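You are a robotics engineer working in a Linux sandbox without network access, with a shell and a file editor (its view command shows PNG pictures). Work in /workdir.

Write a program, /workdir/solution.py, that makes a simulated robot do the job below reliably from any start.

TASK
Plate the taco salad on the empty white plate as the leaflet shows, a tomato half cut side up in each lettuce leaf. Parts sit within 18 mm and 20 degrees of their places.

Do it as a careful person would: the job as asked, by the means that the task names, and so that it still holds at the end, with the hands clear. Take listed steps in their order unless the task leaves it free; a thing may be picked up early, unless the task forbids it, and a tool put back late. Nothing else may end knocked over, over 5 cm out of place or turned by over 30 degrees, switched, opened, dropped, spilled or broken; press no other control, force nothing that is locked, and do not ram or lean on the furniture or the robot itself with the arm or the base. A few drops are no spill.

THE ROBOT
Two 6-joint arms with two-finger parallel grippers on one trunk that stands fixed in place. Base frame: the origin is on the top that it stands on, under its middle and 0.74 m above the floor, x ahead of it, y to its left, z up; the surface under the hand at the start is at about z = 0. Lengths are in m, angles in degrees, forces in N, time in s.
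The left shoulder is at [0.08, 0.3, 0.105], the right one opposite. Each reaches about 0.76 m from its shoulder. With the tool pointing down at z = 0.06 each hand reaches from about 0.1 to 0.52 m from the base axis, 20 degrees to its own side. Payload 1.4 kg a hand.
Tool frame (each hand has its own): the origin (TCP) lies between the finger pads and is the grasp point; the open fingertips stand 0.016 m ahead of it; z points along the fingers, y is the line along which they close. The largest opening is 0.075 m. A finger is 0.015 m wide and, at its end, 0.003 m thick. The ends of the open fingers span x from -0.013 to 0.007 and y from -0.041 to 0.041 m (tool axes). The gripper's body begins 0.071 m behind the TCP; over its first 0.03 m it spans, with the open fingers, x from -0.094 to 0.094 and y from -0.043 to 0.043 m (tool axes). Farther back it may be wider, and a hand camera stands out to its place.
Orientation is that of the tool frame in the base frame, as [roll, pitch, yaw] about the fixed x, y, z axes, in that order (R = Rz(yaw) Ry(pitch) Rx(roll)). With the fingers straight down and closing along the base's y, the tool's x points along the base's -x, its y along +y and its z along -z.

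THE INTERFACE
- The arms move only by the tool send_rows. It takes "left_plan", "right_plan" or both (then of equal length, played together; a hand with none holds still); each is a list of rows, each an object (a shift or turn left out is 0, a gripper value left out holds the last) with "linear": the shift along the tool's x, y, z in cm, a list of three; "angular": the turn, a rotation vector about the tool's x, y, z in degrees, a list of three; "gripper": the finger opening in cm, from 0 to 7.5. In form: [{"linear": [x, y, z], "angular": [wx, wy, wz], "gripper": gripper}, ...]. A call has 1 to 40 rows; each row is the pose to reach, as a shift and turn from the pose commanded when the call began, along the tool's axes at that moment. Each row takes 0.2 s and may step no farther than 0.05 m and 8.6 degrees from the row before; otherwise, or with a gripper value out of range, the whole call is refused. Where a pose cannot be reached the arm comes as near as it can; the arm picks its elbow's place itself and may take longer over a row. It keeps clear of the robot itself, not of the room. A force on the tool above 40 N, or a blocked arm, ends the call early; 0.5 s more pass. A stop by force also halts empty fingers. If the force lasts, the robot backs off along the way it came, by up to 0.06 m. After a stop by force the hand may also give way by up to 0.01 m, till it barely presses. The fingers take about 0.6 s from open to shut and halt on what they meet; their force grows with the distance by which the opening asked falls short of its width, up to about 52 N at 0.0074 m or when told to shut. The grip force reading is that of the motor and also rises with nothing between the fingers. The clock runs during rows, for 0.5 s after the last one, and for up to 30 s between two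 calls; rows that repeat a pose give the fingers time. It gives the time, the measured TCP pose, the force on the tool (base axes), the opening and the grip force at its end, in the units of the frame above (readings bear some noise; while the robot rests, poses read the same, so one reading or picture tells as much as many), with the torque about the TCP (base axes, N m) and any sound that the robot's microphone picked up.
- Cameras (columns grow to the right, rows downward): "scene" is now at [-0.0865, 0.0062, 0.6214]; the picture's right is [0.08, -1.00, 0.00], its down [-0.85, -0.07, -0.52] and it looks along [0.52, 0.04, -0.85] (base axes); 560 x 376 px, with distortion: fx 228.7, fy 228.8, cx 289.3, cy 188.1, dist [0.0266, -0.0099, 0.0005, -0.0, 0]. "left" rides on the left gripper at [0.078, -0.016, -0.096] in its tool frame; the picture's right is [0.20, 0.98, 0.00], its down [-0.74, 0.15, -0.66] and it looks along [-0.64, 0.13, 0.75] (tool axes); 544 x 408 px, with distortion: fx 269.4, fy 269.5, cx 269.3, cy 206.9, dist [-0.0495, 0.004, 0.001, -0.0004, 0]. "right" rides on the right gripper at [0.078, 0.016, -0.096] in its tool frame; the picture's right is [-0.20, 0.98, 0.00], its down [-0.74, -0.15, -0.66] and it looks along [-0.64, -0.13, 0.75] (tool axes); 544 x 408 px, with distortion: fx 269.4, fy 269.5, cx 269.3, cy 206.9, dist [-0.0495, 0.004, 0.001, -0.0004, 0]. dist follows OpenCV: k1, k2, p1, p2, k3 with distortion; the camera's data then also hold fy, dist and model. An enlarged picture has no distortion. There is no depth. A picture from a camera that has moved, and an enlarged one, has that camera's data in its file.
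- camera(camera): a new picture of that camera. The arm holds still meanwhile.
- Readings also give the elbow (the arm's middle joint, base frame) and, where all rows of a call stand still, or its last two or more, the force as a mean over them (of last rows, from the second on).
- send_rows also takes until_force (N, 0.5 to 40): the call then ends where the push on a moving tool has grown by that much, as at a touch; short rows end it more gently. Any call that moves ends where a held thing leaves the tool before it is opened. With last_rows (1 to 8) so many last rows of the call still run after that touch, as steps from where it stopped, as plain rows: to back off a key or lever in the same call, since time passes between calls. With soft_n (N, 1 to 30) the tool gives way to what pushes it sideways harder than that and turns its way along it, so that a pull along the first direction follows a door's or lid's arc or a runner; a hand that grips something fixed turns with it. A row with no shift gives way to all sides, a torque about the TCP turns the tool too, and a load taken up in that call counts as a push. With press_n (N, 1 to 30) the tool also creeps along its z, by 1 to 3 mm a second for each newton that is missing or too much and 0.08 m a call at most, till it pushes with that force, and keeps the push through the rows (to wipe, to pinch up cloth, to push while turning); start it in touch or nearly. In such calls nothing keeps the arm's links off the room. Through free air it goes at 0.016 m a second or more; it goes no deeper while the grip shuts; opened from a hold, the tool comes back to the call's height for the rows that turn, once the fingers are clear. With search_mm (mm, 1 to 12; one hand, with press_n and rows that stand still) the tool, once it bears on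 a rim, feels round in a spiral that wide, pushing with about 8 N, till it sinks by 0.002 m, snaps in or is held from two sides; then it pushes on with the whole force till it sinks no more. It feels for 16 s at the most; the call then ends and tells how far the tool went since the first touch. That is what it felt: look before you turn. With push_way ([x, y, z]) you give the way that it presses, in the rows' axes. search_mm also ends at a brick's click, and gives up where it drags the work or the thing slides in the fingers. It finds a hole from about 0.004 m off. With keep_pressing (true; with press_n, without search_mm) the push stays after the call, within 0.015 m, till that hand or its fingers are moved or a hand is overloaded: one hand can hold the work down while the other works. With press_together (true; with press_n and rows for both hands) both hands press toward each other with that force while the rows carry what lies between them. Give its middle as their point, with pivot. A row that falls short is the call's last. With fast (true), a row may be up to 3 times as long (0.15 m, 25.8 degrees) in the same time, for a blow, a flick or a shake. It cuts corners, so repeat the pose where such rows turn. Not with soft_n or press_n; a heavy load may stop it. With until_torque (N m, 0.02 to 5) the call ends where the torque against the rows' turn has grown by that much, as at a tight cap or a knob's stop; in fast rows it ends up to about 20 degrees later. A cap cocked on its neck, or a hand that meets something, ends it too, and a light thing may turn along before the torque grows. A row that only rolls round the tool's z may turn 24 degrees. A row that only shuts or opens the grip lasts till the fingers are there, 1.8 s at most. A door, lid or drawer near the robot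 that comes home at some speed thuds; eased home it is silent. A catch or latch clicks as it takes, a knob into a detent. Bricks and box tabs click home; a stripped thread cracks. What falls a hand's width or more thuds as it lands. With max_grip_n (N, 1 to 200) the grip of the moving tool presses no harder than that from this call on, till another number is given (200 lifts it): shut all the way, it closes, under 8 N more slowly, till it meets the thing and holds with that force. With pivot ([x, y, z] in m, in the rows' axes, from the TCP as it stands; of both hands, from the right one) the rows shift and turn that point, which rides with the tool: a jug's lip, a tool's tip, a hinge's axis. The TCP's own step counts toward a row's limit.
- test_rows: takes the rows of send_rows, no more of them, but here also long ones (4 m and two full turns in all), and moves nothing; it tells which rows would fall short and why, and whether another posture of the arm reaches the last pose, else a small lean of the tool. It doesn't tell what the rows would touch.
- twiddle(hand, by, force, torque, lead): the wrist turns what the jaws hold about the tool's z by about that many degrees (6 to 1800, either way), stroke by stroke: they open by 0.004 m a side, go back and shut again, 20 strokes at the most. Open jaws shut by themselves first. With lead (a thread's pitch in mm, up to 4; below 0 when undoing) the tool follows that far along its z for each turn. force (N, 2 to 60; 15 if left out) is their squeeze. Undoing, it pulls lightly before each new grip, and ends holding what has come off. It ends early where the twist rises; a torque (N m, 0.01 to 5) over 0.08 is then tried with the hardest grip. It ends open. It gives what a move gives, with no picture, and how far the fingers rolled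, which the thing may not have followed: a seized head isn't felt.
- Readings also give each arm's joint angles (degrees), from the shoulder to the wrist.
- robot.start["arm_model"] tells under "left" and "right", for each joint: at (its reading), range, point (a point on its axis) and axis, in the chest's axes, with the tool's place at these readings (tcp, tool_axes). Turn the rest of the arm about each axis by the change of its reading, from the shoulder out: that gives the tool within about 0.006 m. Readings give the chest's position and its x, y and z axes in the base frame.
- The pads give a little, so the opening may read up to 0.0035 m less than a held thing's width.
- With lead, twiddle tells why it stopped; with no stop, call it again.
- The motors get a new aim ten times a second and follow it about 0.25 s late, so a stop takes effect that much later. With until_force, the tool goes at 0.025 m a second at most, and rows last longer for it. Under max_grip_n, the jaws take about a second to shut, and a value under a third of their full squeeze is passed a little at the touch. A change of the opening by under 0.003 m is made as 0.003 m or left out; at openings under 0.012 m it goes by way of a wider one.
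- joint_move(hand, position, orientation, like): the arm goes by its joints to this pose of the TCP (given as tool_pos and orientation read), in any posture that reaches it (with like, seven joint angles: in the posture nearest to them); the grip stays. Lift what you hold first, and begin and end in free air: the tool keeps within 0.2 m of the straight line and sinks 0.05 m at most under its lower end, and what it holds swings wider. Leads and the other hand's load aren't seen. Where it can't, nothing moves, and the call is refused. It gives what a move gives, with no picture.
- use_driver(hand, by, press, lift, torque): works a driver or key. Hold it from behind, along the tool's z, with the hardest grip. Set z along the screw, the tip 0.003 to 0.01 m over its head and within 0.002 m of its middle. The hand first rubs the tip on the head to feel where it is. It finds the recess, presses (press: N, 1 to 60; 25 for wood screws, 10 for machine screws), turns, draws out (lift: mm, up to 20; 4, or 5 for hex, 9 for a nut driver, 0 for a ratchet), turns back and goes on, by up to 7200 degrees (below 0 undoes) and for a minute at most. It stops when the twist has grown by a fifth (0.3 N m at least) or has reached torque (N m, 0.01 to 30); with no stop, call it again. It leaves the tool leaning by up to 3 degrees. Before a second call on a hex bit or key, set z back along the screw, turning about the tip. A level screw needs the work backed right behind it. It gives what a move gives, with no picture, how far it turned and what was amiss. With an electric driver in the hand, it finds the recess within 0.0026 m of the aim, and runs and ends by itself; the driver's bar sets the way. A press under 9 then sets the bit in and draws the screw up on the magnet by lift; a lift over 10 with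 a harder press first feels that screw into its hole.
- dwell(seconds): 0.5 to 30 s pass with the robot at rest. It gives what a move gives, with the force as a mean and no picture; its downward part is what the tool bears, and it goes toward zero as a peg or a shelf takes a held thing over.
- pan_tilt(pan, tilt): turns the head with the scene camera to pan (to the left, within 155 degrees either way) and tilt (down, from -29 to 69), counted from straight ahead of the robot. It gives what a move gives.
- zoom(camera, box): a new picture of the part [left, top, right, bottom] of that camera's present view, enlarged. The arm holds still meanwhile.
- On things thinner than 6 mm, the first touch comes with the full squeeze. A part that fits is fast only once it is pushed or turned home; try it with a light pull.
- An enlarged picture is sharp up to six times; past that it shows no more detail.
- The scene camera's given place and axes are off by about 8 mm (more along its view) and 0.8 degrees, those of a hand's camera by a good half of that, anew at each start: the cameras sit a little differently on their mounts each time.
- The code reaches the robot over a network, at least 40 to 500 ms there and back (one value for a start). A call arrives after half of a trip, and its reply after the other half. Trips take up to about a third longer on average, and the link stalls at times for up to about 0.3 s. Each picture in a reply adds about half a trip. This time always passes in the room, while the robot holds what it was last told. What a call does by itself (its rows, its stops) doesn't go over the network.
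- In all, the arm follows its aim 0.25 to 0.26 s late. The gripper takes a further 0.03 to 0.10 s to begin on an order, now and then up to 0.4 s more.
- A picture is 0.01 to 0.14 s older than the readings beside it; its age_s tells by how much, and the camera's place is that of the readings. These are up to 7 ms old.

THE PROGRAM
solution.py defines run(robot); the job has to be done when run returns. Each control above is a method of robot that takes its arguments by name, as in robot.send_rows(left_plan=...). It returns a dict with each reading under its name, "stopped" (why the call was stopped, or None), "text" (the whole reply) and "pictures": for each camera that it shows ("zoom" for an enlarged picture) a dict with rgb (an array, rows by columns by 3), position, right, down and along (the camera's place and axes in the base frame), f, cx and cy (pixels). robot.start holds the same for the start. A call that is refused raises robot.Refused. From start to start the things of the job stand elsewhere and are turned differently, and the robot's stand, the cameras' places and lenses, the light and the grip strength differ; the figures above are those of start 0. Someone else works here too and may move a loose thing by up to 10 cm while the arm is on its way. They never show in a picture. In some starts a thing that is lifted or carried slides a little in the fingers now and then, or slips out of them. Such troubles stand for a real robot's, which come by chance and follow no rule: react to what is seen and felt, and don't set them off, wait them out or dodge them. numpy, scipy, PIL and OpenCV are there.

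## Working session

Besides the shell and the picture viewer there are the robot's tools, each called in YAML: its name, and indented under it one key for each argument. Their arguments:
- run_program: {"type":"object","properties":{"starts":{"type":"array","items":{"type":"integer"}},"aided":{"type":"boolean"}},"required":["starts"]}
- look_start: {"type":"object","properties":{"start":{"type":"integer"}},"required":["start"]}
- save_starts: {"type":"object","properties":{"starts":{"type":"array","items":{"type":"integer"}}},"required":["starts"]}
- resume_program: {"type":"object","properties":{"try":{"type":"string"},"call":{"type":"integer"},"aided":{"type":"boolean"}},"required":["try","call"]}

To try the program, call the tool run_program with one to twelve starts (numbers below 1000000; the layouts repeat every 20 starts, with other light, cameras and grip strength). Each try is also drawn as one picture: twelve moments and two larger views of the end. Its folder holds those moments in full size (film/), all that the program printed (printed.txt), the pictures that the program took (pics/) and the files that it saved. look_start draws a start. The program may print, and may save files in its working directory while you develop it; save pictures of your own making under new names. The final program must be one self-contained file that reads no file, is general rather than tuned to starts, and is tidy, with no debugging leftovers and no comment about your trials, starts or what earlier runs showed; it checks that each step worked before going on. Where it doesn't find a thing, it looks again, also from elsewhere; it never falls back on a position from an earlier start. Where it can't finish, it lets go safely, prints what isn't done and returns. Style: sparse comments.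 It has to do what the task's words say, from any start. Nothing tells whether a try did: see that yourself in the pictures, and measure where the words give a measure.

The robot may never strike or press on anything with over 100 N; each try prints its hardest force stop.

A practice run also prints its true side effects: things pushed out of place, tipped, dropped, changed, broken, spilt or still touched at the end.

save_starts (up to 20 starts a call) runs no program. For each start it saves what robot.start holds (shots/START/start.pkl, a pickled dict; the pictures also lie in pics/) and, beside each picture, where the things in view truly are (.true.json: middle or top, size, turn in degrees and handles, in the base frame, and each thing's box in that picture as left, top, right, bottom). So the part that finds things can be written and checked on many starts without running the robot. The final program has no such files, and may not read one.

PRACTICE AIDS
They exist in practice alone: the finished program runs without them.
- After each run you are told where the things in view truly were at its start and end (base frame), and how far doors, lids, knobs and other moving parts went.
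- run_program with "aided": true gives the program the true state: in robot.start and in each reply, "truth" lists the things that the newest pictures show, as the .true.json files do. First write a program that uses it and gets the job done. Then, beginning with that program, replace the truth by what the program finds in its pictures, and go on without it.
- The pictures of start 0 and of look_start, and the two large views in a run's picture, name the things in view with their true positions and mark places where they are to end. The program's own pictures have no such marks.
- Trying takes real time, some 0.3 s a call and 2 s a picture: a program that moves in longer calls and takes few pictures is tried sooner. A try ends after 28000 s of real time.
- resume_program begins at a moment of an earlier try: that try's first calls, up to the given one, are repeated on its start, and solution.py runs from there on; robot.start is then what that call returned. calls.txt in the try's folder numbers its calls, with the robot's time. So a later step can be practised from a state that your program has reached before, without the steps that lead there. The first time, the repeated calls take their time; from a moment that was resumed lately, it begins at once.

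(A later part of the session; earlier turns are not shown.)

```bash
cd /workdir; sed -n 70,86p src/g_main.py; cat src/e_table.py
```

```text
        self.find_setting()
        calibrate(self.head, [self.view_plate(arm) for arm in self.arms])
        table.follow_plate(self.head.look())
        found = find_leaflet(self.head.view, table.plate)
        table.leaflet = table.leaflet if found is None else found
        table.facing = table_direction(self.head.view, yaw_of(table.leaflet))
        log('facing', table.facing / DEG, round(yaw_of(table.leaflet) / DEG, 1), 'plate', table.plate * 1e3)  #D

    def search_by_hand(self, kind):
        """Looks over the table from the hands, for a part that the head doesn't see."""
        table, planner = self.table, self.planner
        for arm in self.arms:
            side = arm.outward
            to_plate = arm.chain.azimuth(pose(DOWN, table.plate))
            for azimuth, out in ((to_plate, 0.42), (to_plate, 0.2), (-1.2 * side, 0.2), (-0.3 * side, 0.25),
                                 (-0.2 * side, 0.42), (0.3 * side, 0.4), (0.4 * side, 0.2), (1.1 * side, 0.2)):
                tool = arm.leaned(pose(rot_z(azimuth) @ DOWN, arm.chain.base + out * heading(azimuth) + 0.13 * UP))


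# --------------------------------------------------------------- the table

STOCK = {'bowl': 1, 'salsa': 1, 'sour cream': 1, 'leaf': 3, 'lime': 2, 'tomato': 3}
SEEDS = {'bowl': ('green', 300, 0.04), 'salsa': ('ripe', 350, 0.03), 'sour cream': ('blue', 100, 0.027),
         'leaf': ('leafy', 700, 0.018), 'lime': ('leafy', 300, 0.016), 'tomato': ('scarlet', 130, 0.015)}
TIPPING = {'bowl': 0.08, 'salsa': 0.08, 'sour cream': 0.08, 'leaf': 0.12, 'lime': 0.15, 'tomato': 0.4}
TILES = [[(0, 1), (0, -1), (-0.7, -1), (-0.7, 1), (-1, 0)], [(0, -2), (0, 2), (-1, -2), (-1, 2), (1, -1.5), (1, 1.5)]]
LEAF_FLOOR = 0.003


class Part:
    def __init__(self, kind, T, doubt=0.0):
        self.kind, self.T, self.doubt, self.stops = kind, T, doubt, 0
        self.seen, self.verdict = None, (0.0, 0.0)  #D

    @property
    def points(self):
        return apply(self.T, SHAPES[self.kind])

    def surroundings(self, margin):
        return np.vstack([self.points + step for step in ring(margin, 0, count=4)])


def tipping_cost(kind, tilt):
    usual = tilt / TIPPING[kind]
    if kind == 'tomato':
        return np.interp(tilt / DEG, (0, 58, 75, 160, 175), (0, 0.02, 0.15, 0.15, 0.06))
    return 0.008 * np.minimum(usual, 4) + (0 if kind == 'lime' else 0.05 * np.maximum(usual - 4, 0) ** 2)


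def mirrored(T, eye):
    """The other pose of a tomato half that has the same outline: its cut face turned toward the eye, or away."""
    face = apply(T, 0.008 * UP)
    sight = (face - eye) / np.linalg.norm(face - eye)
    axis = T[:3, 2] - 2 * (T[:3, 2] @ sight) * sight
    other = pose(rot(swing(axis)), face - 0.008 * axis)
    rise = Part('tomato', other).points[:, 2].min() - Part('tomato', T).points[:, 2].min()
    return shifted(other, -rise * sight / sight[2])


def holds(leaf, T):
    return leaf.kind == 'leaf' and np.linalg.norm(apply(inv(leaf.T), T[:3, 3])[:2] / (0.036, 0.018)) < 1


def resting(kind, T, level):
    """The poses T, raised or lowered till the part stands on this level."""
    return shifted(T, np.multiply.outer(level - apply(T, SHAPES[kind])[..., 2].min(-1), UP))


class Table:
    """What is known of the things on the table."""

    def __init__(self, head):
        self.head, self.parts = head, []
        self.plate = self.leaflet = self.facing = None

    @property
    def layout(self):
        return pose(rot_z(self.facing), self.plate)

    def on_plate(self, T):
        return gap(T, pose(p=self.plate)) < 0.135

    def missing(self):
        return [kind for kind, count in STOCK.items() if sum(part.kind == kind for part in self.parts) < count]

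    def level(self, matcher, kind, T):
        """The height of what a part stands on, and how unsure that is."""
        if self.on_plate(T):
            return FLOOR + LEAF_FLOOR * (kind == 'tomato' and any(holds(part, T) for part in self.parts)), 0.002
        if kind in ('bowl', 'salsa', 'sour cream'):
            return 0.004, 0.004
        around = apply(T, SHAPES[kind] * [1.3, 1.3, 0]) * [1, 1, 0]
        pale = (matcher.at('white', pose(), around) > 0).sum()
        wood = (matcher.at('wood', pose(), around) > 0).sum()
        return (BOARD if pale > 2 * wood else 0.0), (0.002 if min(pale, wood) < 0.1 * (pale + wood) else 0.004)

    def fit(self, matcher, kind, T, reach, lean=np.eye(3)):
        """The pose of a standing part near T, and the verdict on it. It has this lean unless another fits far better."""
        eye = matcher.view.T[:3, 3]
        matcher.hide([part for part in self.parts if not holds(part, T) and not holds(Part(kind, T), part.T)
                      and 0.03 < gap(part.T, T) < 0.16
                      and np.linalg.norm(part.T[:3, 3] - eye) < np.linalg.norm(T[:3, 3] - eye)])
        start = T

        def cost(poses):
            rise = apply(poses, SHAPES[kind][::3])[..., 2].min(1) - level
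            astray = np.linalg.norm(poses[:, :2, 3] - start[:2, 3], axis=1) / (2 * reach)
            return (matcher.misfit(kind, poses) + 0.02 * (rise / unsure) ** 2 + 0.01 * astray ** 2
                    + tipping_cost(kind, tilt_of(poses)))

        tip = TIPPING[kind]
        level, unsure = self.level(matcher, kind, T)
        if reach > 0.008:
            grid = shifted(T, np.mgrid[-7:8, -7:8, :1].reshape(3, -1).T * reach / 3)
            T = grid[(cost(grid) - 0.4 * matcher.in_sight(kind, grid)).argmin()]
        T = search(cost, T, [0.005, 0.005, 0.002, tip, tip, 0.2], 12)
        level, unsure = self.level(matcher, kind, T)
        guesses = [T, mirrored(T, eye)] if kind == 'tomato' and tilt_of(T) > 0.4 else [T]
        fits = np.array([search(cost, guess, [0.002, 0.002, 0.002, tip / 2, tip / 2, 0.05], 10) for guess in guesses])
        tipped = fits[cost(fits).argmin()]
        plain = pose(lean @ rot_z(yaw_of(tipped)), tipped[:3, 3])
        plain = search(cost, resting(kind, plain, level), [0.003, 0.003, 0.002, 0, 0, 0.08], 9)
        costs = cost(np.array([plain, tipped]))
        self.gain = costs[0] - costs[1], tilt_of(tipped)  #D
        T = plain if costs[0] < costs[1] + (0.11 if kind == 'leaf' else 0.07) else tipped
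        return T, matcher.verdict(kind, T)

    def track(self, matcher, part, reach, close=False):
        """Finds a known part again near where it was. Tells whether it is there; None if the view doesn't show."""
        matcher.hide([])
        if matcher.in_sight(part.kind, part.T) < 0.3:
            return None
        keep_lean = close and part.kind != 'tomato'
        T, verdict = self.fit(matcher, part.kind, part.T, reach, rot(swing(part.T[:3, 2]) * keep_lean))
        share, expected = matcher.in_sight(part.kind, T), matcher.in_sight(part.kind, part.T)
        part.verdict = verdict, share  #D
        if verdict < 1 and (share > 0.75 or share > 0.45 and (close or gap(T, part.T) > 0.008)):
            part.T = T
            return True
        gone = expected > 0.3 and matcher.verdict(part.kind, part.T) > 1.6 and (verdict > 1.3 or share < 0.3)
        return False if gone else None

    def possible(self, spot):
        ahead, aside, _ = apply(inv(self.leaflet), spot)
        return (ahead < 0 or abs(aside) > 0.26) and 0.06 < np.linalg.norm(spot[:2]) < 0.9 and spot[0] > -0.05

    def detect(self, matchers):
        """Adds the missing parts that show in these views, keeping the best matches of each kind."""
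        for kind in self.missing():
            known = len(self.parts)
            room = STOCK[kind] - sum(part.kind == kind for part in self.parts)
            for matcher in matchers * 2 if kind in ('leaf', 'lime', 'tomato') else matchers:
                for spots in self.unexplained(matcher, kind):
                    self.try_at(matcher, kind, spots)
            self.parts[known:] = sorted(self.parts[known:], key=lambda part: part.doubt)[:room]

    def unexplained(self, matcher, kind):
        """For each patch of this kind's colour that no known part covers, its middle and its thickest spot."""
        name, least, height = SEEDS[kind]
        mask = filled(grown(matcher.masks[name], 0.001 * matcher.scale))
        for part in self.parts:
            if part.kind != 'leaf' or kind != 'tomato':
                mask &= ~grown(matcher.view.cover(part.points), 0.003 * matcher.scale)
        for blob in blobs(mask, least * 1e-6 * matcher.scale ** 2):
            thickest = np.unravel_index(depth_inside(blob).argmax(), blob.shape)[::-1]
            spots = matcher.view.on_level([np.argwhere(blob).mean(0)[::-1], thickest], height)
            if self.possible(spots[0]) and (kind, thickest) not in matcher.tried:
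                matcher.tried.add((kind, thickest))
                yield spots

    def try_at(self, matcher, kind, spots):
        turns = rot_z(np.arange(24) * 15 * DEG)
        if kind == 'tomato':
            turns = np.concatenate([turns[::2] @ rot([tip, 0, 0]) for tip in (0.0, 0.8, 1.6, 3.0)])
        offsets = np.vstack([ring(radius, 0, count=8) for radius in (0.001, 0.006, 0.013, 0.025)])
        if kind == 'bowl':
            spots = spots - 0.007 * UP
        poses = pose(turns[:, None, None], spots[:, None] + offsets).reshape(-1, 4, 4)
        poses = resting(kind, poses, 0.005)
        matcher.hide([])
        scores = matcher.misfit(kind, poses)
        if scores.min() < 0.85:
            T, verdict = self.fit(matcher, kind, poses[scores.argmin()], 0.005)
            log('  try', kind, T[:3, 3] * 1e3, round(scores.min(), 2), round(verdict, 2), round(matcher.in_sight(kind, T), 2), level=2)  #D
            whole = (np.abs(matcher.view.project(Part(kind, T).points) / matcher.view.size - 0.5) < 0.5).all()
            if verdict < 0.9 and whole and matcher.in_sight(kind, T) > 0.3:
                twins = [part for part in self.parts if gap(part.T, T) < 0.02 and (kind, part.kind) != ('tomato', 'leaf')]
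                if not twins:
                    self.parts.append(Part(kind, T, verdict))
                    self.parts[-1].verdict = verdict, 1  #D
                elif twins[0].kind == kind and verdict < twins[0].doubt:
                    twins[0].T, twins[0].doubt = T, verdict

    def follow_plate(self, view):
        """Takes the plate's place from this view, and with it that of what lies on it. Gives how far it has moved."""
        plate = find_plate(view)
        if plate is None:
            return 0.0
        moved = np.linalg.norm(plate - self.plate)
        for part in self.parts:
            if moved > 0.006 and self.on_plate(part.T):
                part.T = shifted(part.T, plate - self.plate)
        self.plate = plate
        return moved

    def survey(self):
        """Looks at all parts from the head, and searches the table for those that aren't where they were."""
        self.follow_plate(self.head.look())
        waiting = sorted(self.parts, key=lambda part: part.T[0, 3])
        centres, matchers = [self.plate], []
        while centres:
            centre = centres.pop()
            near = [part for part in waiting if gap(part.T, pose(p=centre)) < 0.2]
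            points = [part.surroundings(0.03) for part in near]
            view = self.head.zoom(np.vstack(points + [ring(0.165, 0.02) + centre] * (centre is self.plate)))
            if centre is self.plate:
                self.follow_plate(view)
            matcher = Matcher(view, centre)
            for part in near:
                waiting.remove(part)
                if self.track(matcher, part, 0.005) is False:
                    log('  lost', part.kind, part.T[:3, 3] * 1e3, part.verdict)  #D
                    self.parts.remove(part)
            matchers.append(matcher)
            centres = [part.T[:3, 3] for part in waiting[:1]]
        for tiles in TILES:
            if self.missing():
                centres = apply(self.layout, np.array([[0.03 + 0.24 * ahead, 0.27 * aside, 0.02] for ahead, aside in tiles]))
                matchers += [Matcher(self.head.zoom(ring(0.2, 0) + centre), centre) for centre in centres]
                self.detect(matchers)
```

```bash
cd /workdir; cat src/c_vision.py; cat dev/spy.py
```

```text
# ------------------------------------------------------------------ shapes

def lime_skin(along, arc):
    x, turn = (v.ravel() for v in np.meshgrid(along, arc))
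    radius = 0.0245 * np.sqrt(1 - (x / 0.029) ** 2)
    normals = np.stack([x * 0.64, radius * np.cos(turn), radius * np.sin(turn)], 1)
    return np.stack([x, normals[:, 1] - 0.012, normals[:, 2] - 0.012], 1), normals / 0.024


def lime_flesh():
    side = np.array([[x, -0.012, z] for x in np.linspace(-0.016, 0.016, 5) for z in (-0.009, -0.002, 0.004)])
    ends = np.array([[x, y, z] for x in (-0.021, 0.021) for y, z in ((-0.009, -0.009), (-0.009, 0), (0, -0.009))])
    normals = [[0, -1, 0]] * len(side) + [[0, 0, -1]] * len(side) + (np.sign(ends) * [1, 0, 0]).tolist()
    return np.vstack([side, side[:, [0, 2, 1]], ends]), np.array(normals)


def patch(z, *radii):
    points = np.vstack([ring(radius, z, count=12) for radius in radii])
    return points, np.tile(UP, (len(points), 1))


def tomato_red():
    face, up = patch(0.008, 0.0135)
    skin = np.vstack([ring(np.cos(t), -np.sin(t), count=8) for t in (0.3, 0.7, 1.1)])
    return np.vstack([face, 0.008 * UP + 0.0135 * skin]), np.vstack([up, skin])


RIM = ring(0.0548 + 0.0042 * np.cos(np.arange(80) * np.pi / 5), 0.0265, count=80)
POT = np.vstack([ring(0.0225, 0.015, count=24), ring(0.0215, -0.015, count=24)])
POT_LIPS = ring(0.0221, 0.015, count=32), ring(0.0194, 0.0148, count=32)
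SHAPES = {
    'bowl': np.vstack([RIM, ring(0.047, 0.0), ring(0.032, -0.027)]),
    'leaf': np.vstack([ring(0.0424, 0.0103, 0.0231, 40), ring(0.037, -0.002, 0.0205, 24), ring(0.022, -0.0105, 0.012, 12)]),
    'tomato': np.vstack([ring(0.0153, 0.008, count=32)] + [ring(0.0146 * np.cos(t), 0.008 - 0.0164 * np.sin(t), count=20)
                                                            for t in (0.3, 0.6, 0.9, 1.2, 1.5)]),
    'sour cream': POT,
    'salsa': POT,
    'lime': np.vstack([lime_skin(np.linspace(-0.021, 0.021, 11), np.linspace(0, np.pi / 2, 8))[0],
                       [[-0.021, -0.012, -0.012], [0.021, -0.012, -0.012]]]),
}
OUTLINES = {'leaf': 'leafy', 'lime': 'leafy', 'tomato': 'ripe'}
LIPS = {'salsa': ('dark', 'ripe'), 'sour cream': ('blue', 'blue')}
MARKS = {
    'leaf': [('leafy', patch(0.002, 0.006, 0.015))],
    'lime': [('skin', lime_skin(np.linspace(-0.017, 0.017, 5), np.linspace(0.2, 1.37, 5))), ('flesh', lime_flesh())],
    'tomato': [('core', patch(0.008, 0.0015)), ('red', tomato_red())],
    'salsa': [('black', patch(0.015, 0.0212)), ('ripe', patch(0.012, 0.006, 0.014))],
    'sour cream': [('blue', patch(0.015, 0.0212)), ('white', patch(0.012, 0.006, 0.014))],
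}
LIMITS = {'bowl': 0.48, 'leaf': 0.28, 'lime': 0.2, 'tomato': 0.4, 'salsa': 0.36, 'sour cream': 0.28}


# ------------------------------------------------------------------ vision

WAYS = ring(1, 0, count=28)[:, :2].astype(np.float32)
RANDOM = np.random.default_rng(0)


def grown(mask, by):
    size = 2 * max(int(round(by)), 0) + 1
    return cv2.dilate(mask.astype(np.uint8), cv2.getStructuringElement(cv2.MORPH_ELLIPSE, (size, size))) > 0


def shrunk(mask, by):
    return ~grown(~mask, by)


def filled(mask):
    mask = mask.astype(np.uint8)
    contours = cv2.findContours(mask, cv2.RETR_EXTERNAL, cv2.CHAIN_APPROX_SIMPLE)[0]
    return cv2.drawContours(mask, contours, -1, 1, -1) > 0


def blobs(mask, least=1):
    count, labels, stats, _ = cv2.connectedComponentsWithStats(mask.astype(np.uint8))
    return [labels == i for i in range(1, count) if stats[i, cv2.CC_STAT_AREA] >= least]


def touching(mask, seeds):
    labels = cv2.connectedComponents(mask.astype(np.uint8))[1]
    return np.isin(labels, labels[seeds & mask])


def depth_inside(mask):
    return cv2.distanceTransform(mask.astype(np.uint8), cv2.DIST_L2, cv2.DIST_MASK_PRECISE)


def blurred(field, sigma):
    return cv2.GaussianBlur(field.astype(np.float32), (0, 0), max(sigma, 0.5))


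def sample(field, pixels):
    flat = pixels.reshape(-1, pixels.shape[-2], 2).astype(np.float32)
    return cv2.remap(field, flat, None, cv2.INTER_LINEAR, borderValue=np.nan).reshape(pixels.shape[:-1])


def colours(view, scale):
    """Masks of the colours that tell the things apart; scale is in pixels a metre."""
    balanced = blurred(view.rgb, 0.0003 * scale) / view.white.astype(np.float32)
    hue, sat, value = cv2.split(cv2.cvtColor(balanced, cv2.COLOR_RGB2HSV))
    hue = np.where(hue > 320, hue - 360, hue)
    green = (hue > np.where(sat > 0.55, 47, 57)) & (hue < 150) & (value > 0.1) & ~view.blocked
    green &= sat > np.interp(value, (0.3, 0.6), (0.38, 0.17))
    red = (hue < 24) & (sat > 0.55) & (value > 0.2) & ~view.blocked
    ripe = filled(touching(red | (hue < 19) & (sat > 0.24) & (value > 0.2) & ~view.blocked, red))
    pale = blurred(balanced[..., 2] / (balanced[..., 0] + 0.01), 0.0007 * scale)
    skin = green & (sat > 0.7) & (hue > 72)
    return {
        'green': green,
        'leafy': filled(green | grown(touching(ripe, grown(green, 0.003 * scale)), 0.0015 * scale)),
        'skin': skin,
        'flesh': green & ~skin,
        'red': red,
        'ripe': ripe,
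        'scarlet': red & (hue > 10.5) & (sat > 0.7),
        'core': shrunk(ripe, 0.001 * scale) & (pale > np.median(pale[red] if red.any() else 1) + 0.1),
        'blue': (hue > 190) & (hue < 250) & (sat > 0.25) & (value > 0.08),
        'dark': (balanced[..., 1] < 0.18) | ripe,
        'black': ~red & (value < 0.3),
        'meat': blurred(balanced[..., 1], 0.001 * scale) < 0.25,
        'white': (sat < 0.24) & (value > 0.3),
        'wood': (hue > 26) & (hue < 50) & (sat > 0.4),
    }


def search(cost, T, spread, rounds=18, count=160):
    """The cheapest pose near T, by drawing poses ever closer round the best ones."""
    mean, cover, spread = np.zeros(6), np.eye(6), np.array(spread)
    for _ in range(rounds):
        drawn = RANDOM.multivariate_normal(mean, cover, count, method='cholesky')
        best = drawn[np.argsort(cost(nudged(T, drawn * spread)))[:count // 8]]
        cover = 0.35 * cover + 0.65 * (best - mean).T @ (best - mean) / len(best) + 1e-8 * np.eye(6)
        mean = best.mean(0)
    return nudged(T, mean * spread)


class Matcher:
    """Tells how badly poses of a part fit a view: 0 is a perfect fit, 1 is none."""

    def __init__(self, view, near):
        self.view, self.lenient, self.tried = view, False, set()
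        self.scale = view.focal[0] / max((near - view.T[:3, 3]) @ view.T[:3, 2], 0.05)
        self.masks = colours(view, self.scale)
        red, green, blue = cv2.split(np.log(blurred(view.rgb, 0.0004 * self.scale) + 4))
        self.whole = {'tan': red - blue, 'light': red + green}
        self.hide([])

    def hide(self, parts):
        """Leaves out what these parts cover."""
        self.hidden, self.fields = self.view.blocked.copy(), {}
        for part in parts:
            self.hidden |= grown(self.view.cover(part.points), 0.001 * self.scale)

    def field(self, name):
        """The distance into a mask in metres; not a number where the view is blocked."""
        if name not in self.whole:
            mask = self.masks[name]
            signed = np.where(mask, depth_inside(mask) - 0.5, 0.5 - depth_inside(~mask)) / self.scale
            self.whole[name] = np.clip(signed, -1, 1)
        if name not in self.fields:
            self.fields[name] = np.where(self.hidden, np.nan, self.whole[name]).astype(np.float32)
        return self.fields[name]

    def at(self, name, T, points):
        return sample(self.field(name), self.view.project(apply(T, points)))

    def eye(self, T):
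        return (inv(T) @ self.view.T[:, 3])[:, :3]

    def mean(self, costs, weights=1.0):
        seen = np.isfinite(costs) * weights
        unseen = 0.3 + (0 if self.lenient else (weights - seen).sum(1))
        return ((np.nan_to_num(costs) * seen).sum(1) + 0.25 * unseen) / (seen.sum(1) + unseen)

    def in_sight(self, kind, T):
        """The share of the part that this view would show."""
        return np.isfinite(self.at('light', T, SHAPES[kind])).mean(-1)

    def verdict(self, kind, T):
        """The misfit of what can be seen, in units of the most that a true match has."""
        self.lenient = True
        misfit = self.misfit(kind, T[None])[0]
        self.lenient = False
        return misfit / LIMITS[kind]

    def misfit(self, kind, T):
        if kind == 'bowl':
            return self.bowl_misfit(T)
        off, weights = self.lip_offsets(kind, T) if kind in LIPS else self.outline_offsets(kind, T)
        total = self.mean(np.tanh(np.hypot(off, 0.0003) / 0.003) - 0.1, weights)
        for name, (points, normals) in MARKS[kind]:
            rays = self.eye(T)[:, None] - points
            facing = np.clip(3 * (rays * normals).sum(2) / np.linalg.norm(rays, axis=2) - 0.3, 0, 1)
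            total += 0.25 * self.mean(0.5 - 0.5 * np.tanh(self.at(name, T, points) / 0.0007 + 0.5), facing)
        return total

    def outline_offsets(self, kind, T):
        pixels = self.view.project(apply(T, SHAPES[kind])).astype(np.float32)
        corners = np.take_along_axis(pixels, (pixels @ WAYS.T).argmax(1)[..., None], 1)
        sides = np.roll(corners, 1, 1) - corners
        lengths = np.tile(np.linalg.norm(sides, axis=2), 3) + 1e-6
        outline = np.hstack([corners + share * sides for share in (0.1, 0.5, 0.9)])
        return sample(self.field(OUTLINES[kind]), outline), lengths / lengths.mean(1, keepdims=True)

    def lip_offsets(self, kind, T):
        """A pot's lip shows its outer edge on the far side and its inner edge on the near side."""
        outer, inner = (self.at(name, T, points) for name, points in zip(LIPS[kind], POT_LIPS))
        towards = self.eye(T)[:, :2] / np.linalg.norm(self.eye(T)[:, :2], axis=1, keepdims=True)
        return np.where(towards @ POT_LIPS[0][:, :2].T > 0.007, inner, outer), 1.0

    def bowl_misfit(self, T):
        eye = self.eye(T)[:, None]

        def open_to_view(points):
            crossing = points + (eye - points) * (0.0265 - points[:, 2:]) / (eye[..., 2:] - points[:, 2:])
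            return np.clip((0.052 - np.linalg.norm(crossing[..., :2], axis=2)) / 0.004, 0, 1)

        filling = np.vstack([ring(radius, 0.003, count=24) for radius in (0.024, 0.034, 0.041)])
        lettuce = filling[:48][filling[:48, 0] > 0.004] + 0.009 * UP
        meat = filling[filling[:, 0] < -0.008] + 0.002 * UP
        inside = lambda name, points: 0.5 + 0.5 * np.tanh(self.at(name, T, points) / 0.002)
        total = 0.3 * self.mean(np.abs(open_to_view(lettuce) - inside('green', lettuce)))
        total += 0.3 * self.mean(np.abs(open_to_view(meat) - inside('meat', meat)))
        total += 0.3 * self.mean(np.maximum(inside('meat', RIM), inside('green', RIM)))
        if self.lenient:
            total += 0.4 * np.maximum(self.mean(1 - inside('meat', meat), open_to_view(meat)) - 0.4, 0)
        pixels = self.view.project(apply(T, RIM))
        along = np.roll(pixels, -1, 1) - np.roll(pixels, 1, 1)
        across = along[..., ::-1] * [-1, 1] * self.scale / (np.linalg.norm(along, axis=2, keepdims=True) + 1e-9)
        beside = lambda name, by: sample(self.field(name), pixels + across * by)
        step = sum(beside('tan', -by) - beside('tan', by) for by in (0.0015, 0.004))
        ridge = 2 * beside('light', 0) - beside('light', 0.0025) - beside('light', -0.0025)
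        rays = eye - RIM
        skyline = np.clip(2.5 - (rays[..., :2] * RIM[:, :2]).sum(2) / (0.011 * rays[..., 2]), 0, 1)
        total += 0.3 * self.mean(0.5 - 0.5 * np.tanh(step / 0.6), skyline)
        return total + 0.3 * self.mean(0.5 - 0.5 * np.tanh(ridge / 0.6))


import pickle, time, atexit
VIEWS = []
import builtins
LOGF = open('log.txt', 'w')


def print(*a):
    builtins.print(*a, file=LOGF, flush=True)
    if not str(a[0]).startswith((' ', 'SURVEY', 'options', 'calibration', 'facing')) or str(a[0]).startswith(('  STOP', '  SOUND')):
        builtins.print(*a)


def score(things, facing):
    plate = np.array([t for t in things if t['name'] == 'serving plate'][0]['centre'])
    out = []
    for step in STEPS:
        for kind, b in step:
            a = facing + (b or 0) * DEG
            spot = plate + (b is not None) * CIRCLE * heading(np.array(a))
            c = [t for t in things if KIND.get(t['name']) == kind]
            if not c:
                out.append(kind[:3] + '?')
                continue
            t = min(c, key=lambda t: np.linalg.norm((t['centre'] - spot)[:2]))
            turn = wrap(t['yaw'] - (a + FACING[kind]) / DEG, 180 if kind == 'leaf' else 360) if kind in FACING else None
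            out.append(f"{kind[:3]}{np.linalg.norm((t['centre'] - spot)[:2]) * 1e3:.0f}" + (f"/{turn:.0f}" if turn is not None else '') + (f"t{t['tilt']}" if t.get('tilt', 0) > 3 else ''))
    return ' '.join(out)


def keep_view(label, view, part, before, arm):
    VIEWS.append(dict(label=label, view=dict(view.__dict__), kind=part.kind, T=part.T, before=before, tool=arm.tool, width=arm.width, side=arm.side, truth=TRUE['things'], n=TRUE['robot'].n))


np.set_printoptions(linewidth=200, suppress=True, precision=1, legacy='1.25')
VERB = 1
TRUE = {'things': [], 'robot': None, 'calls': []}
KIND = {'filled tortilla bowl': 'bowl', 'salsa pot': 'salsa', 'sour cream pot': 'sour cream', 'lettuce leaf': 'leaf', 'vine tomato half': 'tomato', 'lime wedge': 'lime'}


def log(*a, level=1):
    if level <= VERB:
        print(*[np.round(x, 2) if isinstance(x, tuple) and x and isinstance(x[0], float) and 0 else ('(%.2f %.2f)' % x if isinstance(x, tuple) and x and isinstance(x[0], (float, np.floating)) else x) for x in a])


class Spy:
    def __init__(self, robot):
        self.r, self.start, self.Refused = robot, robot.start, robot.Refused
        self.n = 0
        TRUE['robot'] = self

    def __getattr__(self, name):
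        def call(**k):
            reply = getattr(self.r, name)(**k)
            self.n += 1
            if reply.get('truth') and reply.get('pictures'):
                TRUE['things'] = reply['truth']
            if reply.get('stopped'):
                print('  STOP', self.n, reply['stopped'])
            for line in reply['text'].split('\n'):
                if 'sound' in line or 'heard' in line:
                    print('  SOUND', self.n, line)
            TRUE['calls'].append((name, k, {a: b for a, b in reply.items() if a != 'text'}))
            return reply
        return call


def truth_of(part):
    near = [t for t in TRUE['things'] if KIND.get(t['name']) == part.kind]
    if not near:
        return ''
    t = min(near, key=lambda t: np.linalg.norm(np.array(t['centre']) - part.T[:3, 3]))
    return f"| err {(part.T[:3, 3] - t['centre']) * 1e3} yaw {wrap(yaw_of(part.T) / DEG - t['yaw'], 180):.0f} ttilt {t['tilt']} z {t['centre'][2]}"


def report(cook):
    t = cook.table
    out = []
    for place in cook.tries:
        p = cook.occupant(place, 2)
        if p:
            out.append(f"{place[0][:3]}{cook.fault(p, place)*10:.0f}/{p.verdict[0]*10:.0f}")
    TRUE.setdefault('parts', []).append((TRUE['robot'].n, t.plate, [(p.kind, p.T) for p in t.parts]))
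    worst = max(t.parts, key=lambda p: p.verdict[0])
    print('SURVEY', TRUE['robot'].n, len(t.parts), t.missing() or '', 'worst', worst.kind, round(worst.verdict[0], 2), ' '.join(out))


def final(cook):
    atexit.unregister(final)
    pickle.dump(VIEWS, open('views.pkl', 'wb'))
    pickle.dump((dict(TRUE['robot'].start), TRUE['calls'], TRUE.get('parts'), cook.head.seat, cook.head.white, cook.table.leaflet, cook.table.facing, [(a.offsets, a.seat, a.white) for a in cook.arms]), open('calls.pkl', 'wb'))
    print('FINAL tries', {k: round(v, 1) for k, v in cook.tries.items() if v > 1.3}, 'cpu', round(time.process_time()))
    if TRUE['things'] and cook.table.facing is not None:
        cook.head.look()
        print('SCORE', score(TRUE['things'], round(cook.table.facing / (15 * DEG)) * 15 * DEG))


def slant(tool):
    return round(np.degrees(np.arccos(min(1, -tool[2, 2]))))
```

```bash
cd /workdir; for s in 7 12 13 17 19 34; do echo "== $s"; grep -n "shut\|too hard" runs/046_start$s/log.txt | sed -e 's/  */ /g' | cut -c1-90; done; ls runs/046_start7
```

```text
== 7
7: shut True 0.0042 20.2 tilt 10 opening 27 elbow 115
16: shut True 0.0435 3.2 tilt 8 opening 68 elbow 118
26: shut True 0.0432 3.6 tilt 14 opening 68 elbow 138
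36: shut True 0.0429 8.2 tilt 10 opening 68 elbow 81
46: shut True 0.039 7.8 tilt 0 opening 68 elbow 95
55: shut True 0.0288 2.4 tilt 0 opening 53 elbow 116
65: shut True 0.0285 3.6 tilt 0 opening 53 elbow 101
75: shut True 0.0291 3.2 tilt 20 opening 53 elbow 91
84: shut True 0.0441 8.8 tilt 0 opening 67 elbow 143
93: shut True 0.0444 11.3 tilt 20 opening 67 elbow 136
102: shut True 0.0414 2.2 tilt 10 opening 64 elbow 127
111: shut True 0.0414 1.7 tilt 0 opening 64 elbow 130
120: shut True 0.0426 3.4 tilt 10 opening 64 elbow 106
== 12
6: shut True 0.0037 53.8 tilt 14 opening 27 elbow 79
15: shut True 0.0435 3.1 tilt 8 opening 68 elbow 75
24: shut True 0.0435 4.6 tilt 10 opening 68 elbow 115
33: shut True 0.0442 3.1 tilt 20 opening 68 elbow 118
42: shut True 0.0275 6.3 tilt 0 opening 53 elbow 59
51: shut True 0.0278 4.8 tilt 8 opening 53 elbow 86
60: shut True 0.0275 11.8 tilt 20 opening 53 elbow 92
69: shut True 0.044 6.7 tilt 0 opening 67 elbow 121
78: shut True 0.0437 5.8 tilt 20 opening 67 elbow 135
87: shut True 0.0408 5.6 tilt 0 opening 64 elbow 116
96: shut True 0.0415 2.8 tilt 0 opening 64 elbow 128
105: shut True 0.0415 3.6 tilt 5 opening 64 elbow 116
== 13
6: shut True 0.0044 13.0 tilt 5 opening 27 elbow 70
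15: shut True 0.0433 5.0 tilt 9 opening 68 elbow 65
24: shut True 0.0444 2.2 tilt 4 opening 68 elbow 126
34: shut True 0.0425 10.2 tilt 8 opening 68 elbow 112
45: shut True 0.0437 1.9 tilt 7 opening 68 elbow 80
58: shut True 0.0425 2.3 tilt 24 opening 68 elbow 103
67: shut True 0.0292 2.6 tilt 0 opening 53 elbow 121
76: shut True 0.0278 7.1 tilt 10 opening 53 elbow 95
86: shut True 0.0292 1.9 tilt 0 opening 53 elbow 91
96: shut True 0.0285 4.7 tilt 0 opening 53 elbow 109
106: shut True 0.0429 4.4 tilt 13 opening 59 elbow 124
115: shut True 0.0437 6.0 tilt 0 opening 64 elbow 144
125: shut True 0.0429 6.3 tilt 0 opening 67 elbow 126
134: shut True 0.0414 3.0 tilt 0 opening 64 elbow 125
143: shut True 0.0425 2.0 tilt 6 opening 59 elbow 101
152: shut True 0.0411 5.1 tilt 0 opening 64 elbow 136
163: shut True 0.0425 6.3 tilt 14 opening 64 elbow 102
== 17
6: shut True 0.0043 16.3 tilt 11 opening 27 elbow 96
16: shut True 0.0437 3.7 tilt 8 opening 68 elbow 94
25: shut True 0.0425 2.5 tilt 14 opening 68 elbow 103
34: shut True 0.0441 1.7 tilt 8 opening 68 elbow 71
43: shut True 0.0445 1.9 tilt 8 opening 68 elbow 118
52: shut True 0.0285 4.7 tilt 0 opening 53 elbow 104
66: shut True 0.0281 4.8 tilt 10 opening 53 elbow 82
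75: shut True 0.0281 4.5 tilt 0 opening 53 elbow 115
83: shut True 0.0281 4.4 tilt 6 opening 53 elbow 48
92: shut True 0.0441 5.7 tilt 0 opening 67 elbow 138
102: shut True 0.0441 5.5 tilt 30 opening 67 elbow 133
112: shut True 0.041 6.1 tilt 0 opening 64 elbow 119
123: shut True 0.041 6.9 tilt 0 opening 64 elbow 109
133: shut True 0.041 5.5 tilt 0 opening 64 elbow 131
143: shut True 0.0413 2.7 tilt 10 opening 64 elbow 114
== 19
7: shut True 0.0046 12.1 tilt 10 opening 27 elbow 82
16: shut True 0.0 31.2 tilt 8 opening 68 elbow 118
22: shut True 0.0436 3.7 tilt 8 opening 68 elbow 97
32: shut True 0.0436 4.0 tilt 10 opening 65 elbow 121
41: shut True 0.0439 2.2 tilt 13 opening 68 elbow 134
50: shut True 0.0436 3.0 tilt 10 opening 68 elbow 133
59: shut True 0.0297 1.7 tilt 0 opening 53 elbow 116
68: shut True 0.029 3.9 tilt 0 opening 53 elbow 94
77: shut True 0.0294 2.3 tilt 10 opening 53 elbow 124
87: shut True 0.0446 7.0 tilt 0 opening 67 elbow 134
96: shut True 0.0429 10.9 tilt 0 opening 67 elbow 133
105: shut True 0.0416 2.7 tilt 0 opening 64 elbow 129
114: shut True 0.0416 2.5 tilt 10 opening 64 elbow 134
124: shut True 0.0413 2.5 tilt 0 opening 64 elbow 127
== 34
6: shut True 0.004 20.3 tilt 20 opening 27 elbow 54
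15: shut True 0.0444 2.1 tilt 8 opening 68 elbow 107
24: shut True 0.044 2.4 tilt 10 opening 68 elbow 105
33: shut True 0.0432 4.2 tilt 10 opening 61 elbow 83
42: shut True 0.0292 2.2 tilt 0 opening 53 elbow 65
65: shut True 0.0144 5.7 tilt 14 opening 53 elbow 77
85: shut True 0.0276 7.0 tilt 7 opening 53 elbow 145
152: shut True 0.044 7.4 tilt 0 opening 67 elbow 91
162: shut True 0.0432 6.7 tilt 0 opening 67 elbow 52
172: shut True 0.0424 3.3 tilt 8 opening 64 elbow 63
182: shut True 0.0416 5.2 tilt 18 opening 64 elbow 79
calls.pkl
calls.txt
film
film.png
log.txt
pics
printed.txt
solution.py
views.pkl
```

```bash
cd /workdir; sed -n 1,125p runs/046_start7/log.txt | sed -e 's/  */ /g' -e 's/\[ /[/g' | cut -c1-170
```

```text
calibration [(array([1.7, -1.1, 0.7, -2.2, -2.3, -0.1]), array([-7. , -1.7, 4.4])), (array([-2. , 1.3, -0.3, 4.6, 1.5, -1.7]), array([4.7, 0.7, -2.3]))] 11.85251417565013
facing 0.12490129168602435 -1.4 plate [338.9 47.4 0. ]
SURVEY 42 11 worst leaf 0.75 
options [(3.3, None, 'l', False), (1002.9, None, 'r', False)]
 hover bowl True (0.38 0.93) shift [16.6 -3. -1.5] z 2.0 tilt 0 | err [12.4 -16.3 -5. ] yaw -1 ttilt 0 z 0.034
 miss [0.4 -0.6 2.2] [1.3 -0.1 3.7] then [2.3 -0.1 3.1]
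 shut True 0.0042 20.2 tilt 10 opening 27 elbow 115
 in hand 0.26 [-0.4 -1. -0.5] [-2.3 -0.4 1.6] 0.0042 | err [-3. -14.5 1.1] yaw -0 ttilt 2 z 0.063
 rim [55, 55] 71 [1.6 3.2 -2.1]
 set down 0.4 tilt 13 lean 0 off [0. 0. 0.] elbow 84
 rim [77, 77] 77 [0.2 0.1 -0.7]
 put (0.24 0.95) [-1.1 1.1 -0.3] yaw -1 tilt 0 | err [-3.2 -11. -0.3] yaw -1 ttilt 0 z 0.033
SURVEY 69 11 worst leaf 0.57 bow3/3
options [(1.8, -68, 'r', False), (2.4, -68, 'r', False)]
 hover leaf True (0.56 1.00) shift [-11.5 -3.7 1.3] z 9.1 tilt 0 | err [-12.3 -11.7 1.6] yaw -0 ttilt 0 z 0.018
 shut True 0.0435 3.2 tilt 8 opening 68 elbow 118
 in hand 0.37 [-0.8 -0. -0.5] [1.4 0.9 2.7] 0.0435 | err [-1.3 -10.2 0.2] yaw -2 ttilt 0 z 0.053
 rim [58, 58] 58 [-5.8 -1.4 -0.5]
 set down 0.4 tilt 9 lean 0 off [0. 0. 0.] elbow 75
 miss [-0.3 0.2 -0.2] [0.3 0.6 2.8] then [-0.3 -0.3 -1.3]
 rim [73, 73] 71 [-1.7 1.1 0.4]
 put (0.70 1.00) [-0.9 1.9 1.5] yaw 0 tilt 0 | err [-7.6 -10.3 1. ] yaw -1 ttilt 0 z 0.017
SURVEY 96 11 worst leaf 0.66 bow3/2 lea3/7
options [(6.1, 0, 'r', False), (6.2, 0, 'l', False)]
 hover leaf True (0.35 1.00) shift [-6.1 5.9 2.6] z 4.4 tilt 9 | err [-7.3 -2.5 3.4] yaw -1 ttilt 10 z 0.014
 shut True 0.0432 3.6 tilt 14 opening 68 elbow 138
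 in hand 0.26 [-1.2 0.5 -0.7] [2.4 3.1 -0.9] 0.0432 | err [-1.8 -9.9 2.9] yaw -2 ttilt 7 z 0.081
 rim [32, 33] 55 [-0.4 -1.7 -4. ]
 set down 4.7 tilt 31 lean 6 off [3.5 0. 2.2] elbow 44
 miss [-1.3 -0.3 -1. ] [0.1 0.1 -3.7] then [1.7 0.9 4. ]
 rim [55, 55] 74 [-1.4 2.1 0. ]
 put (0.39 1.00) [3.4 -1.2 1.1] yaw 2 tilt 0 | err [-0.6 -15. 0.6] yaw -0 ttilt 0 z 0.017
SURVEY 123 11 worst leaf 0.7 bow3/4 lea2/4 lea3/7
options [(8.1, 68, 'r', True), (22.6, 68, 'r', False)]
 hover leaf True (0.47 1.00) shift [-8.6 -9.7 -1.7] z 7.5 tilt 0 | err [-10.4 -17.3 0. ] yaw -2 ttilt 0 z 0.018
 shut True 0.0429 8.2 tilt 10 opening 68 elbow 81
 in hand 0.79 [2. -0.5 1.6] [-0.9 2.1 -0. ] 0.0396 | err [-5.2 -4.1 4.1] yaw -2 ttilt 1 z 0.045
 rim [35, 35] 36 [-0.1 1.4 0.1]
 set down 0.3 tilt 12 lean 0 off [0. 0. 0.] elbow 119
 miss [-0.4 0.6 1.9] [-0.2 0.9 2.8] then [0.3 0.9 2.6]
 rim [36, 36] 37 [-1.8 1.3 -0.2]
 put (0.41 1.00) [-1.6 2.1 0.5] yaw -2 tilt 0 | err [-5.5 0.7 0. ] yaw -2 ttilt 0 z 0.011
SURVEY 154 11 worst leaf 0.91 bow3/4 lea2/5 lea3/9
options [(6.7, 68, 'l', False), (19.3, 68, 'r', False)]
 hover leaf True (0.54 1.00) shift [-0.6 5.7 -0.3] z -0.0 tilt 0 | err [-1.3 -1.7 -0.5] yaw -1 ttilt 0 z 0.011
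 shut True 0.039 7.8 tilt 0 opening 68 elbow 95
 in hand 0.65 [-1. -1.7 -0.1] [3.2 -0.8 -0.6] 0.039 | err [-1.6 -12.2 -1.8] yaw 1 ttilt 11 z 0.091
 rim [52, 52] 52 [0.8 1.1 -0.1]
 set down 5.0 tilt 10 lean 12 off [1.3 3.2 2.7] elbow 82
 rim [62, 62] 63 [0.7 0.1 -0.4]
 put (0.48 1.00) [-1.5 7. -0.2] yaw -2 tilt 0 | err [-2.1 -9.1 -0.7] yaw -2 ttilt 0 z 0.017
SURVEY 180 11 worst leaf 0.69 bow3/4 lea2/4 lea4/6 lea3/7
options [(2.1, -68, 'r', False), (2.5, -68, 'r', False)]
 hover tomato True (0.09 1.00) shift [-0.3 1.7 2.4] z 10.0 tilt 0 | err [-0. -7.2 3.3] yaw -31 ttilt 0 z 0.015
 shut True 0.0288 2.4 tilt 0 opening 53 elbow 116
 in hand 0.87 [0.1 0.1 0.3] [-0. 0.4 0.1] 0.0288 | err [-6.3 -9. 0.1] yaw -32 ttilt 0 z 0.05
 rim [101, 101] 101 [1.1 -2.4 4.6]
 set down 0.1 tilt 0 lean 0 off [0. 0. 0.] elbow 77
 miss [-0. -0.9 1.2] [1.7 -1.3 5.1] then [1.5 -1.4 3.5]
 rim [114, 114] 113 [-1.1 1.4 0.1]
 put (0.11 1.00) [5. 0.5 0.5] yaw -16 tilt 0 | err [-5.4 -9.3 0.8] yaw -33 ttilt 0 z 0.017
SURVEY 207 11 worst leaf 0.63 bow3/4 lea2/4 lea4/4 lea4/6 tom4/3
options [(4.4, 0, 'r', False), (4.7, 0, 'r', False)]
 hover tomato True (0.09 1.00) shift [-7.5 -1. 1.8] z 9.4 tilt 0 | err [-6.3 -10.4 2.8] yaw 59 ttilt 0 z 0.015
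 shut True 0.0285 3.6 tilt 0 opening 53 elbow 101
 in hand 1.5 [0.7 -6.5 -0.4] [-0.1 0.2 -0.1] 0.0285 | err [-5. -14.4 5.7] yaw 59 ttilt 14 z 0.038
 rim [41, 41] 40 [-1.6 -5.1 -1.7]
 set down 3.2 tilt 14 lean 14 off [0. -0. 0.] elbow 42
 miss [-0.1 -0.8 -2.5] [0.9 0.7 3. ] then [0.2 -0.5 1.7]
 rim [57, 57] 57 [-0.4 0.3 0.3]
 put (0.25 0.61) [3.5 0.2 1. ] yaw 20 tilt 0 | err [-3.2 -13.9 0.3] yaw 64 ttilt 11 z 0.018
SURVEY 235 11 worst leaf 0.65 bow3/5 lea2/5 lea4/5 lea4/6 tom2/2 tom4/3
options [(6.5, 68, 'r', False), (8.7, 68, 'r', True)]
 hover tomato True (0.06 1.00) shift [-7.5 -4.4 -2. ] z -0.4 tilt 0 | err [-6.3 -13.8 -0. ] yaw -70 ttilt 0 z 0.008
 shut True 0.0291 3.2 tilt 20 opening 53 elbow 91
 in hand 0.39 [-0.7 3.1 0.3] [0.5 0.6 -0.6] 0.0291 | err [-6.3 -12. 2.9] yaw 83 ttilt 8 z 0.081
 rim [54, 55] 53 [1. -3. -0.3]
 set down 1.3 tilt 21 lean 0 off [0. 0. 0.] elbow 46
 rim [56, 56] 56 [-0.5 -0.3 0.2]
 put (0.09 0.27) [-0.8 -0.2 0. ] yaw 0 tilt 0 | err [-3.3 -14.2 0.4] yaw 79 ttilt 0 z 0.017
SURVEY 261 11 worst leaf 0.61 bow3/4 lea2/5 lea6/5 lea5/6 tom2/2 tom2/3 tom4/3
options [(2.2, -156, 'l', False), (4.3, 156, 'l', False)]
 hover sour cream True (0.17 1.00) shift [-1.3 5.5 0.7] z 3.6 tilt 0 | err [-2.7 -4. -3.4] yaw 70 ttilt 0 z 0.022
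 shut True 0.0441 8.8 tilt 0 opening 67 elbow 143
 in hand 0.81 [-1.8 -2.4 -0.5] [-0. 1.1 -0.1] 0.0441 | err [-0.3 -9.8 0.1] yaw 69 ttilt 1 z 0.09
 rim [108, 108] 109 [-3.4 2.8 1.7]
 set down 0.0 tilt 1 lean 0 off [0. 0. 0.] elbow 100
 rim [111, 111] 111 [-0.9 -0.8 -0.1]
 put (0.25 1.00) [0.5 1.5 0.5] yaw 55 tilt 0 | err [-2.6 -6.7 0.5] yaw 79 ttilt 0 z 0.021
SURVEY 288 11 worst leaf 0.65 bow3/4 lea2/5 lea6/6 lea4/7 tom2/2 tom2/3 tom4/3 sou1/2
options [(4.5, 156, 'l', False), (1002.2, 156, 'r', False)]
 hover salsa True (0.18 1.00) shift [9.1 -2.8 0.4] z 1.9 tilt 0 | err [5.4 -16.3 1.9] yaw -19 ttilt 0 z 0.015
 shut True 0.0444 11.3 tilt 20 opening 67 elbow 136
 in hand 0.12 [1.1 -3.9 1.8] [-0.1 0.2 0.1] 0.0444 | err [0.2 -1.4 -3.3] yaw -20 ttilt 1 z 0.056
 rim [48, 48] 49 [-2.5 -4.6 2.6]
 set down 0.9 tilt 20 lean 0 off [0. 0. 0.] elbow 136
 rim [65, 65] 66 [-0.3 -1.4 0.5]
 put (0.27 1.00) [2.1 -1.1 0.3] yaw -27 tilt 0 | err [-1.2 -7.3 0.3] yaw -1 ttilt 0 z 0.021
SURVEY 314 11 worst leaf 0.8 bow3/4 lea2/6 lea6/8 lea4/6 tom2/2 tom2/3 tom4/3 sou1/1 sal1/2
options [(4.9, 115, 'r', False), (5.2, 115, 'r', False)]
 hover lime True (0.35 1.00) shift [4.7 -0.4 1.6] z 9.0 tilt 0 | err [5.7 -9.3 2. ] yaw -2 ttilt 0 z 0.019
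 shut True 0.0414 2.2 tilt 10 opening 64 elbow 127
 in hand 0.28 [1.3 0.3 1. ] [0.6 1.2 0.2] 0.0414 | err [-4.1 -11. 0.3] yaw -3 ttilt 6 z 0.088
 rim [53, 53] 63 [1.9 1.3 -0.3]
 set down 1.3 tilt 11 lean 0 off [-3.2 -1.5 0. ] elbow 49
 rim [65, 64] 64 [1.3 0.7 -0.4]
 put (0.60 0.76) [-0.5 0.8 0.1] yaw 1 tilt 0 | err [-0.2 -6.8 0.1] yaw -2 ttilt 0 z 0.018
SURVEY 338 11 worst leaf 0.62 bow3/4 lea2/4 lea6/5 lea4/6 tom2/2 tom2/4 tom4/3 sou1/1 sal1/1 lim3/4
options [(7.8, -115, 'r', True), (1002.2, -115, 'l', False)]
 hover lime True (0.44 1.00) shift [-3.6 -0.1 1.2] z 8.8 tilt 0 | err [-3.2 -9. 1.8] yaw -2 ttilt 0 z 0.019
 shut True 0.0414 1.7 tilt 0 opening 64 elbow 130
 in hand 0.41 [1.4 -0.4 1. ] [-1.3 -0.6 -0.4] 0.0414 | err [-7.6 -1.7 2.3] yaw -2 ttilt 0 z 0.049
 rim [34, 34] 33 [1.2 -0.6 -4.2]
 set down 1.1 tilt 1 lean 0 off [0. 0. -0.] elbow 118
 rim [36, 36] 36 [-1.3 -0.2 -0.2]
 put (0.38 1.00) [2.3 0.2 0.9] yaw -60 tilt 0 | err [-4.6 -1.1 0.9] yaw -2 ttilt 0 z 0.012
SURVEY 363 11 worst leaf 0.73 bow3/4 lea2/5 lea6/4 lea4/7 tom2/2 tom1/3 tom4/4 sou1/2 sal1/2 lim3/6
options [(1.3, -115, 'l', False), (1.4, -115, 'r', False)]
 hover lime True (0.27 1.00) shift [-6. 3.8 2.3] z 0.9 tilt 10 | err [-6.4 -5. 4.1] yaw -5 ttilt 0 z 0.012
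 shut True 0.0426 3.4 tilt 10 opening 64 elbow 106
 in hand 1.29 [0.2 -1.4 0.5] [-0.8 -3.8 3.4] 0.0423 | err [-7.8 -14.1 2.9] yaw -9 ttilt 21 z 0.052
 rim [44, 44] 45 [-0.9 1.1 -5.6]
 set down 0.0 tilt 1 lean 0 off [0. 0. 0.] elbow 76
 miss [2.1 -2.9 11. ] [0.4 -5.7 5.4] then [-2.1 -0.7 -4.6]
 rim [59, 59] 59 [-0. 0.6 0.6]
```

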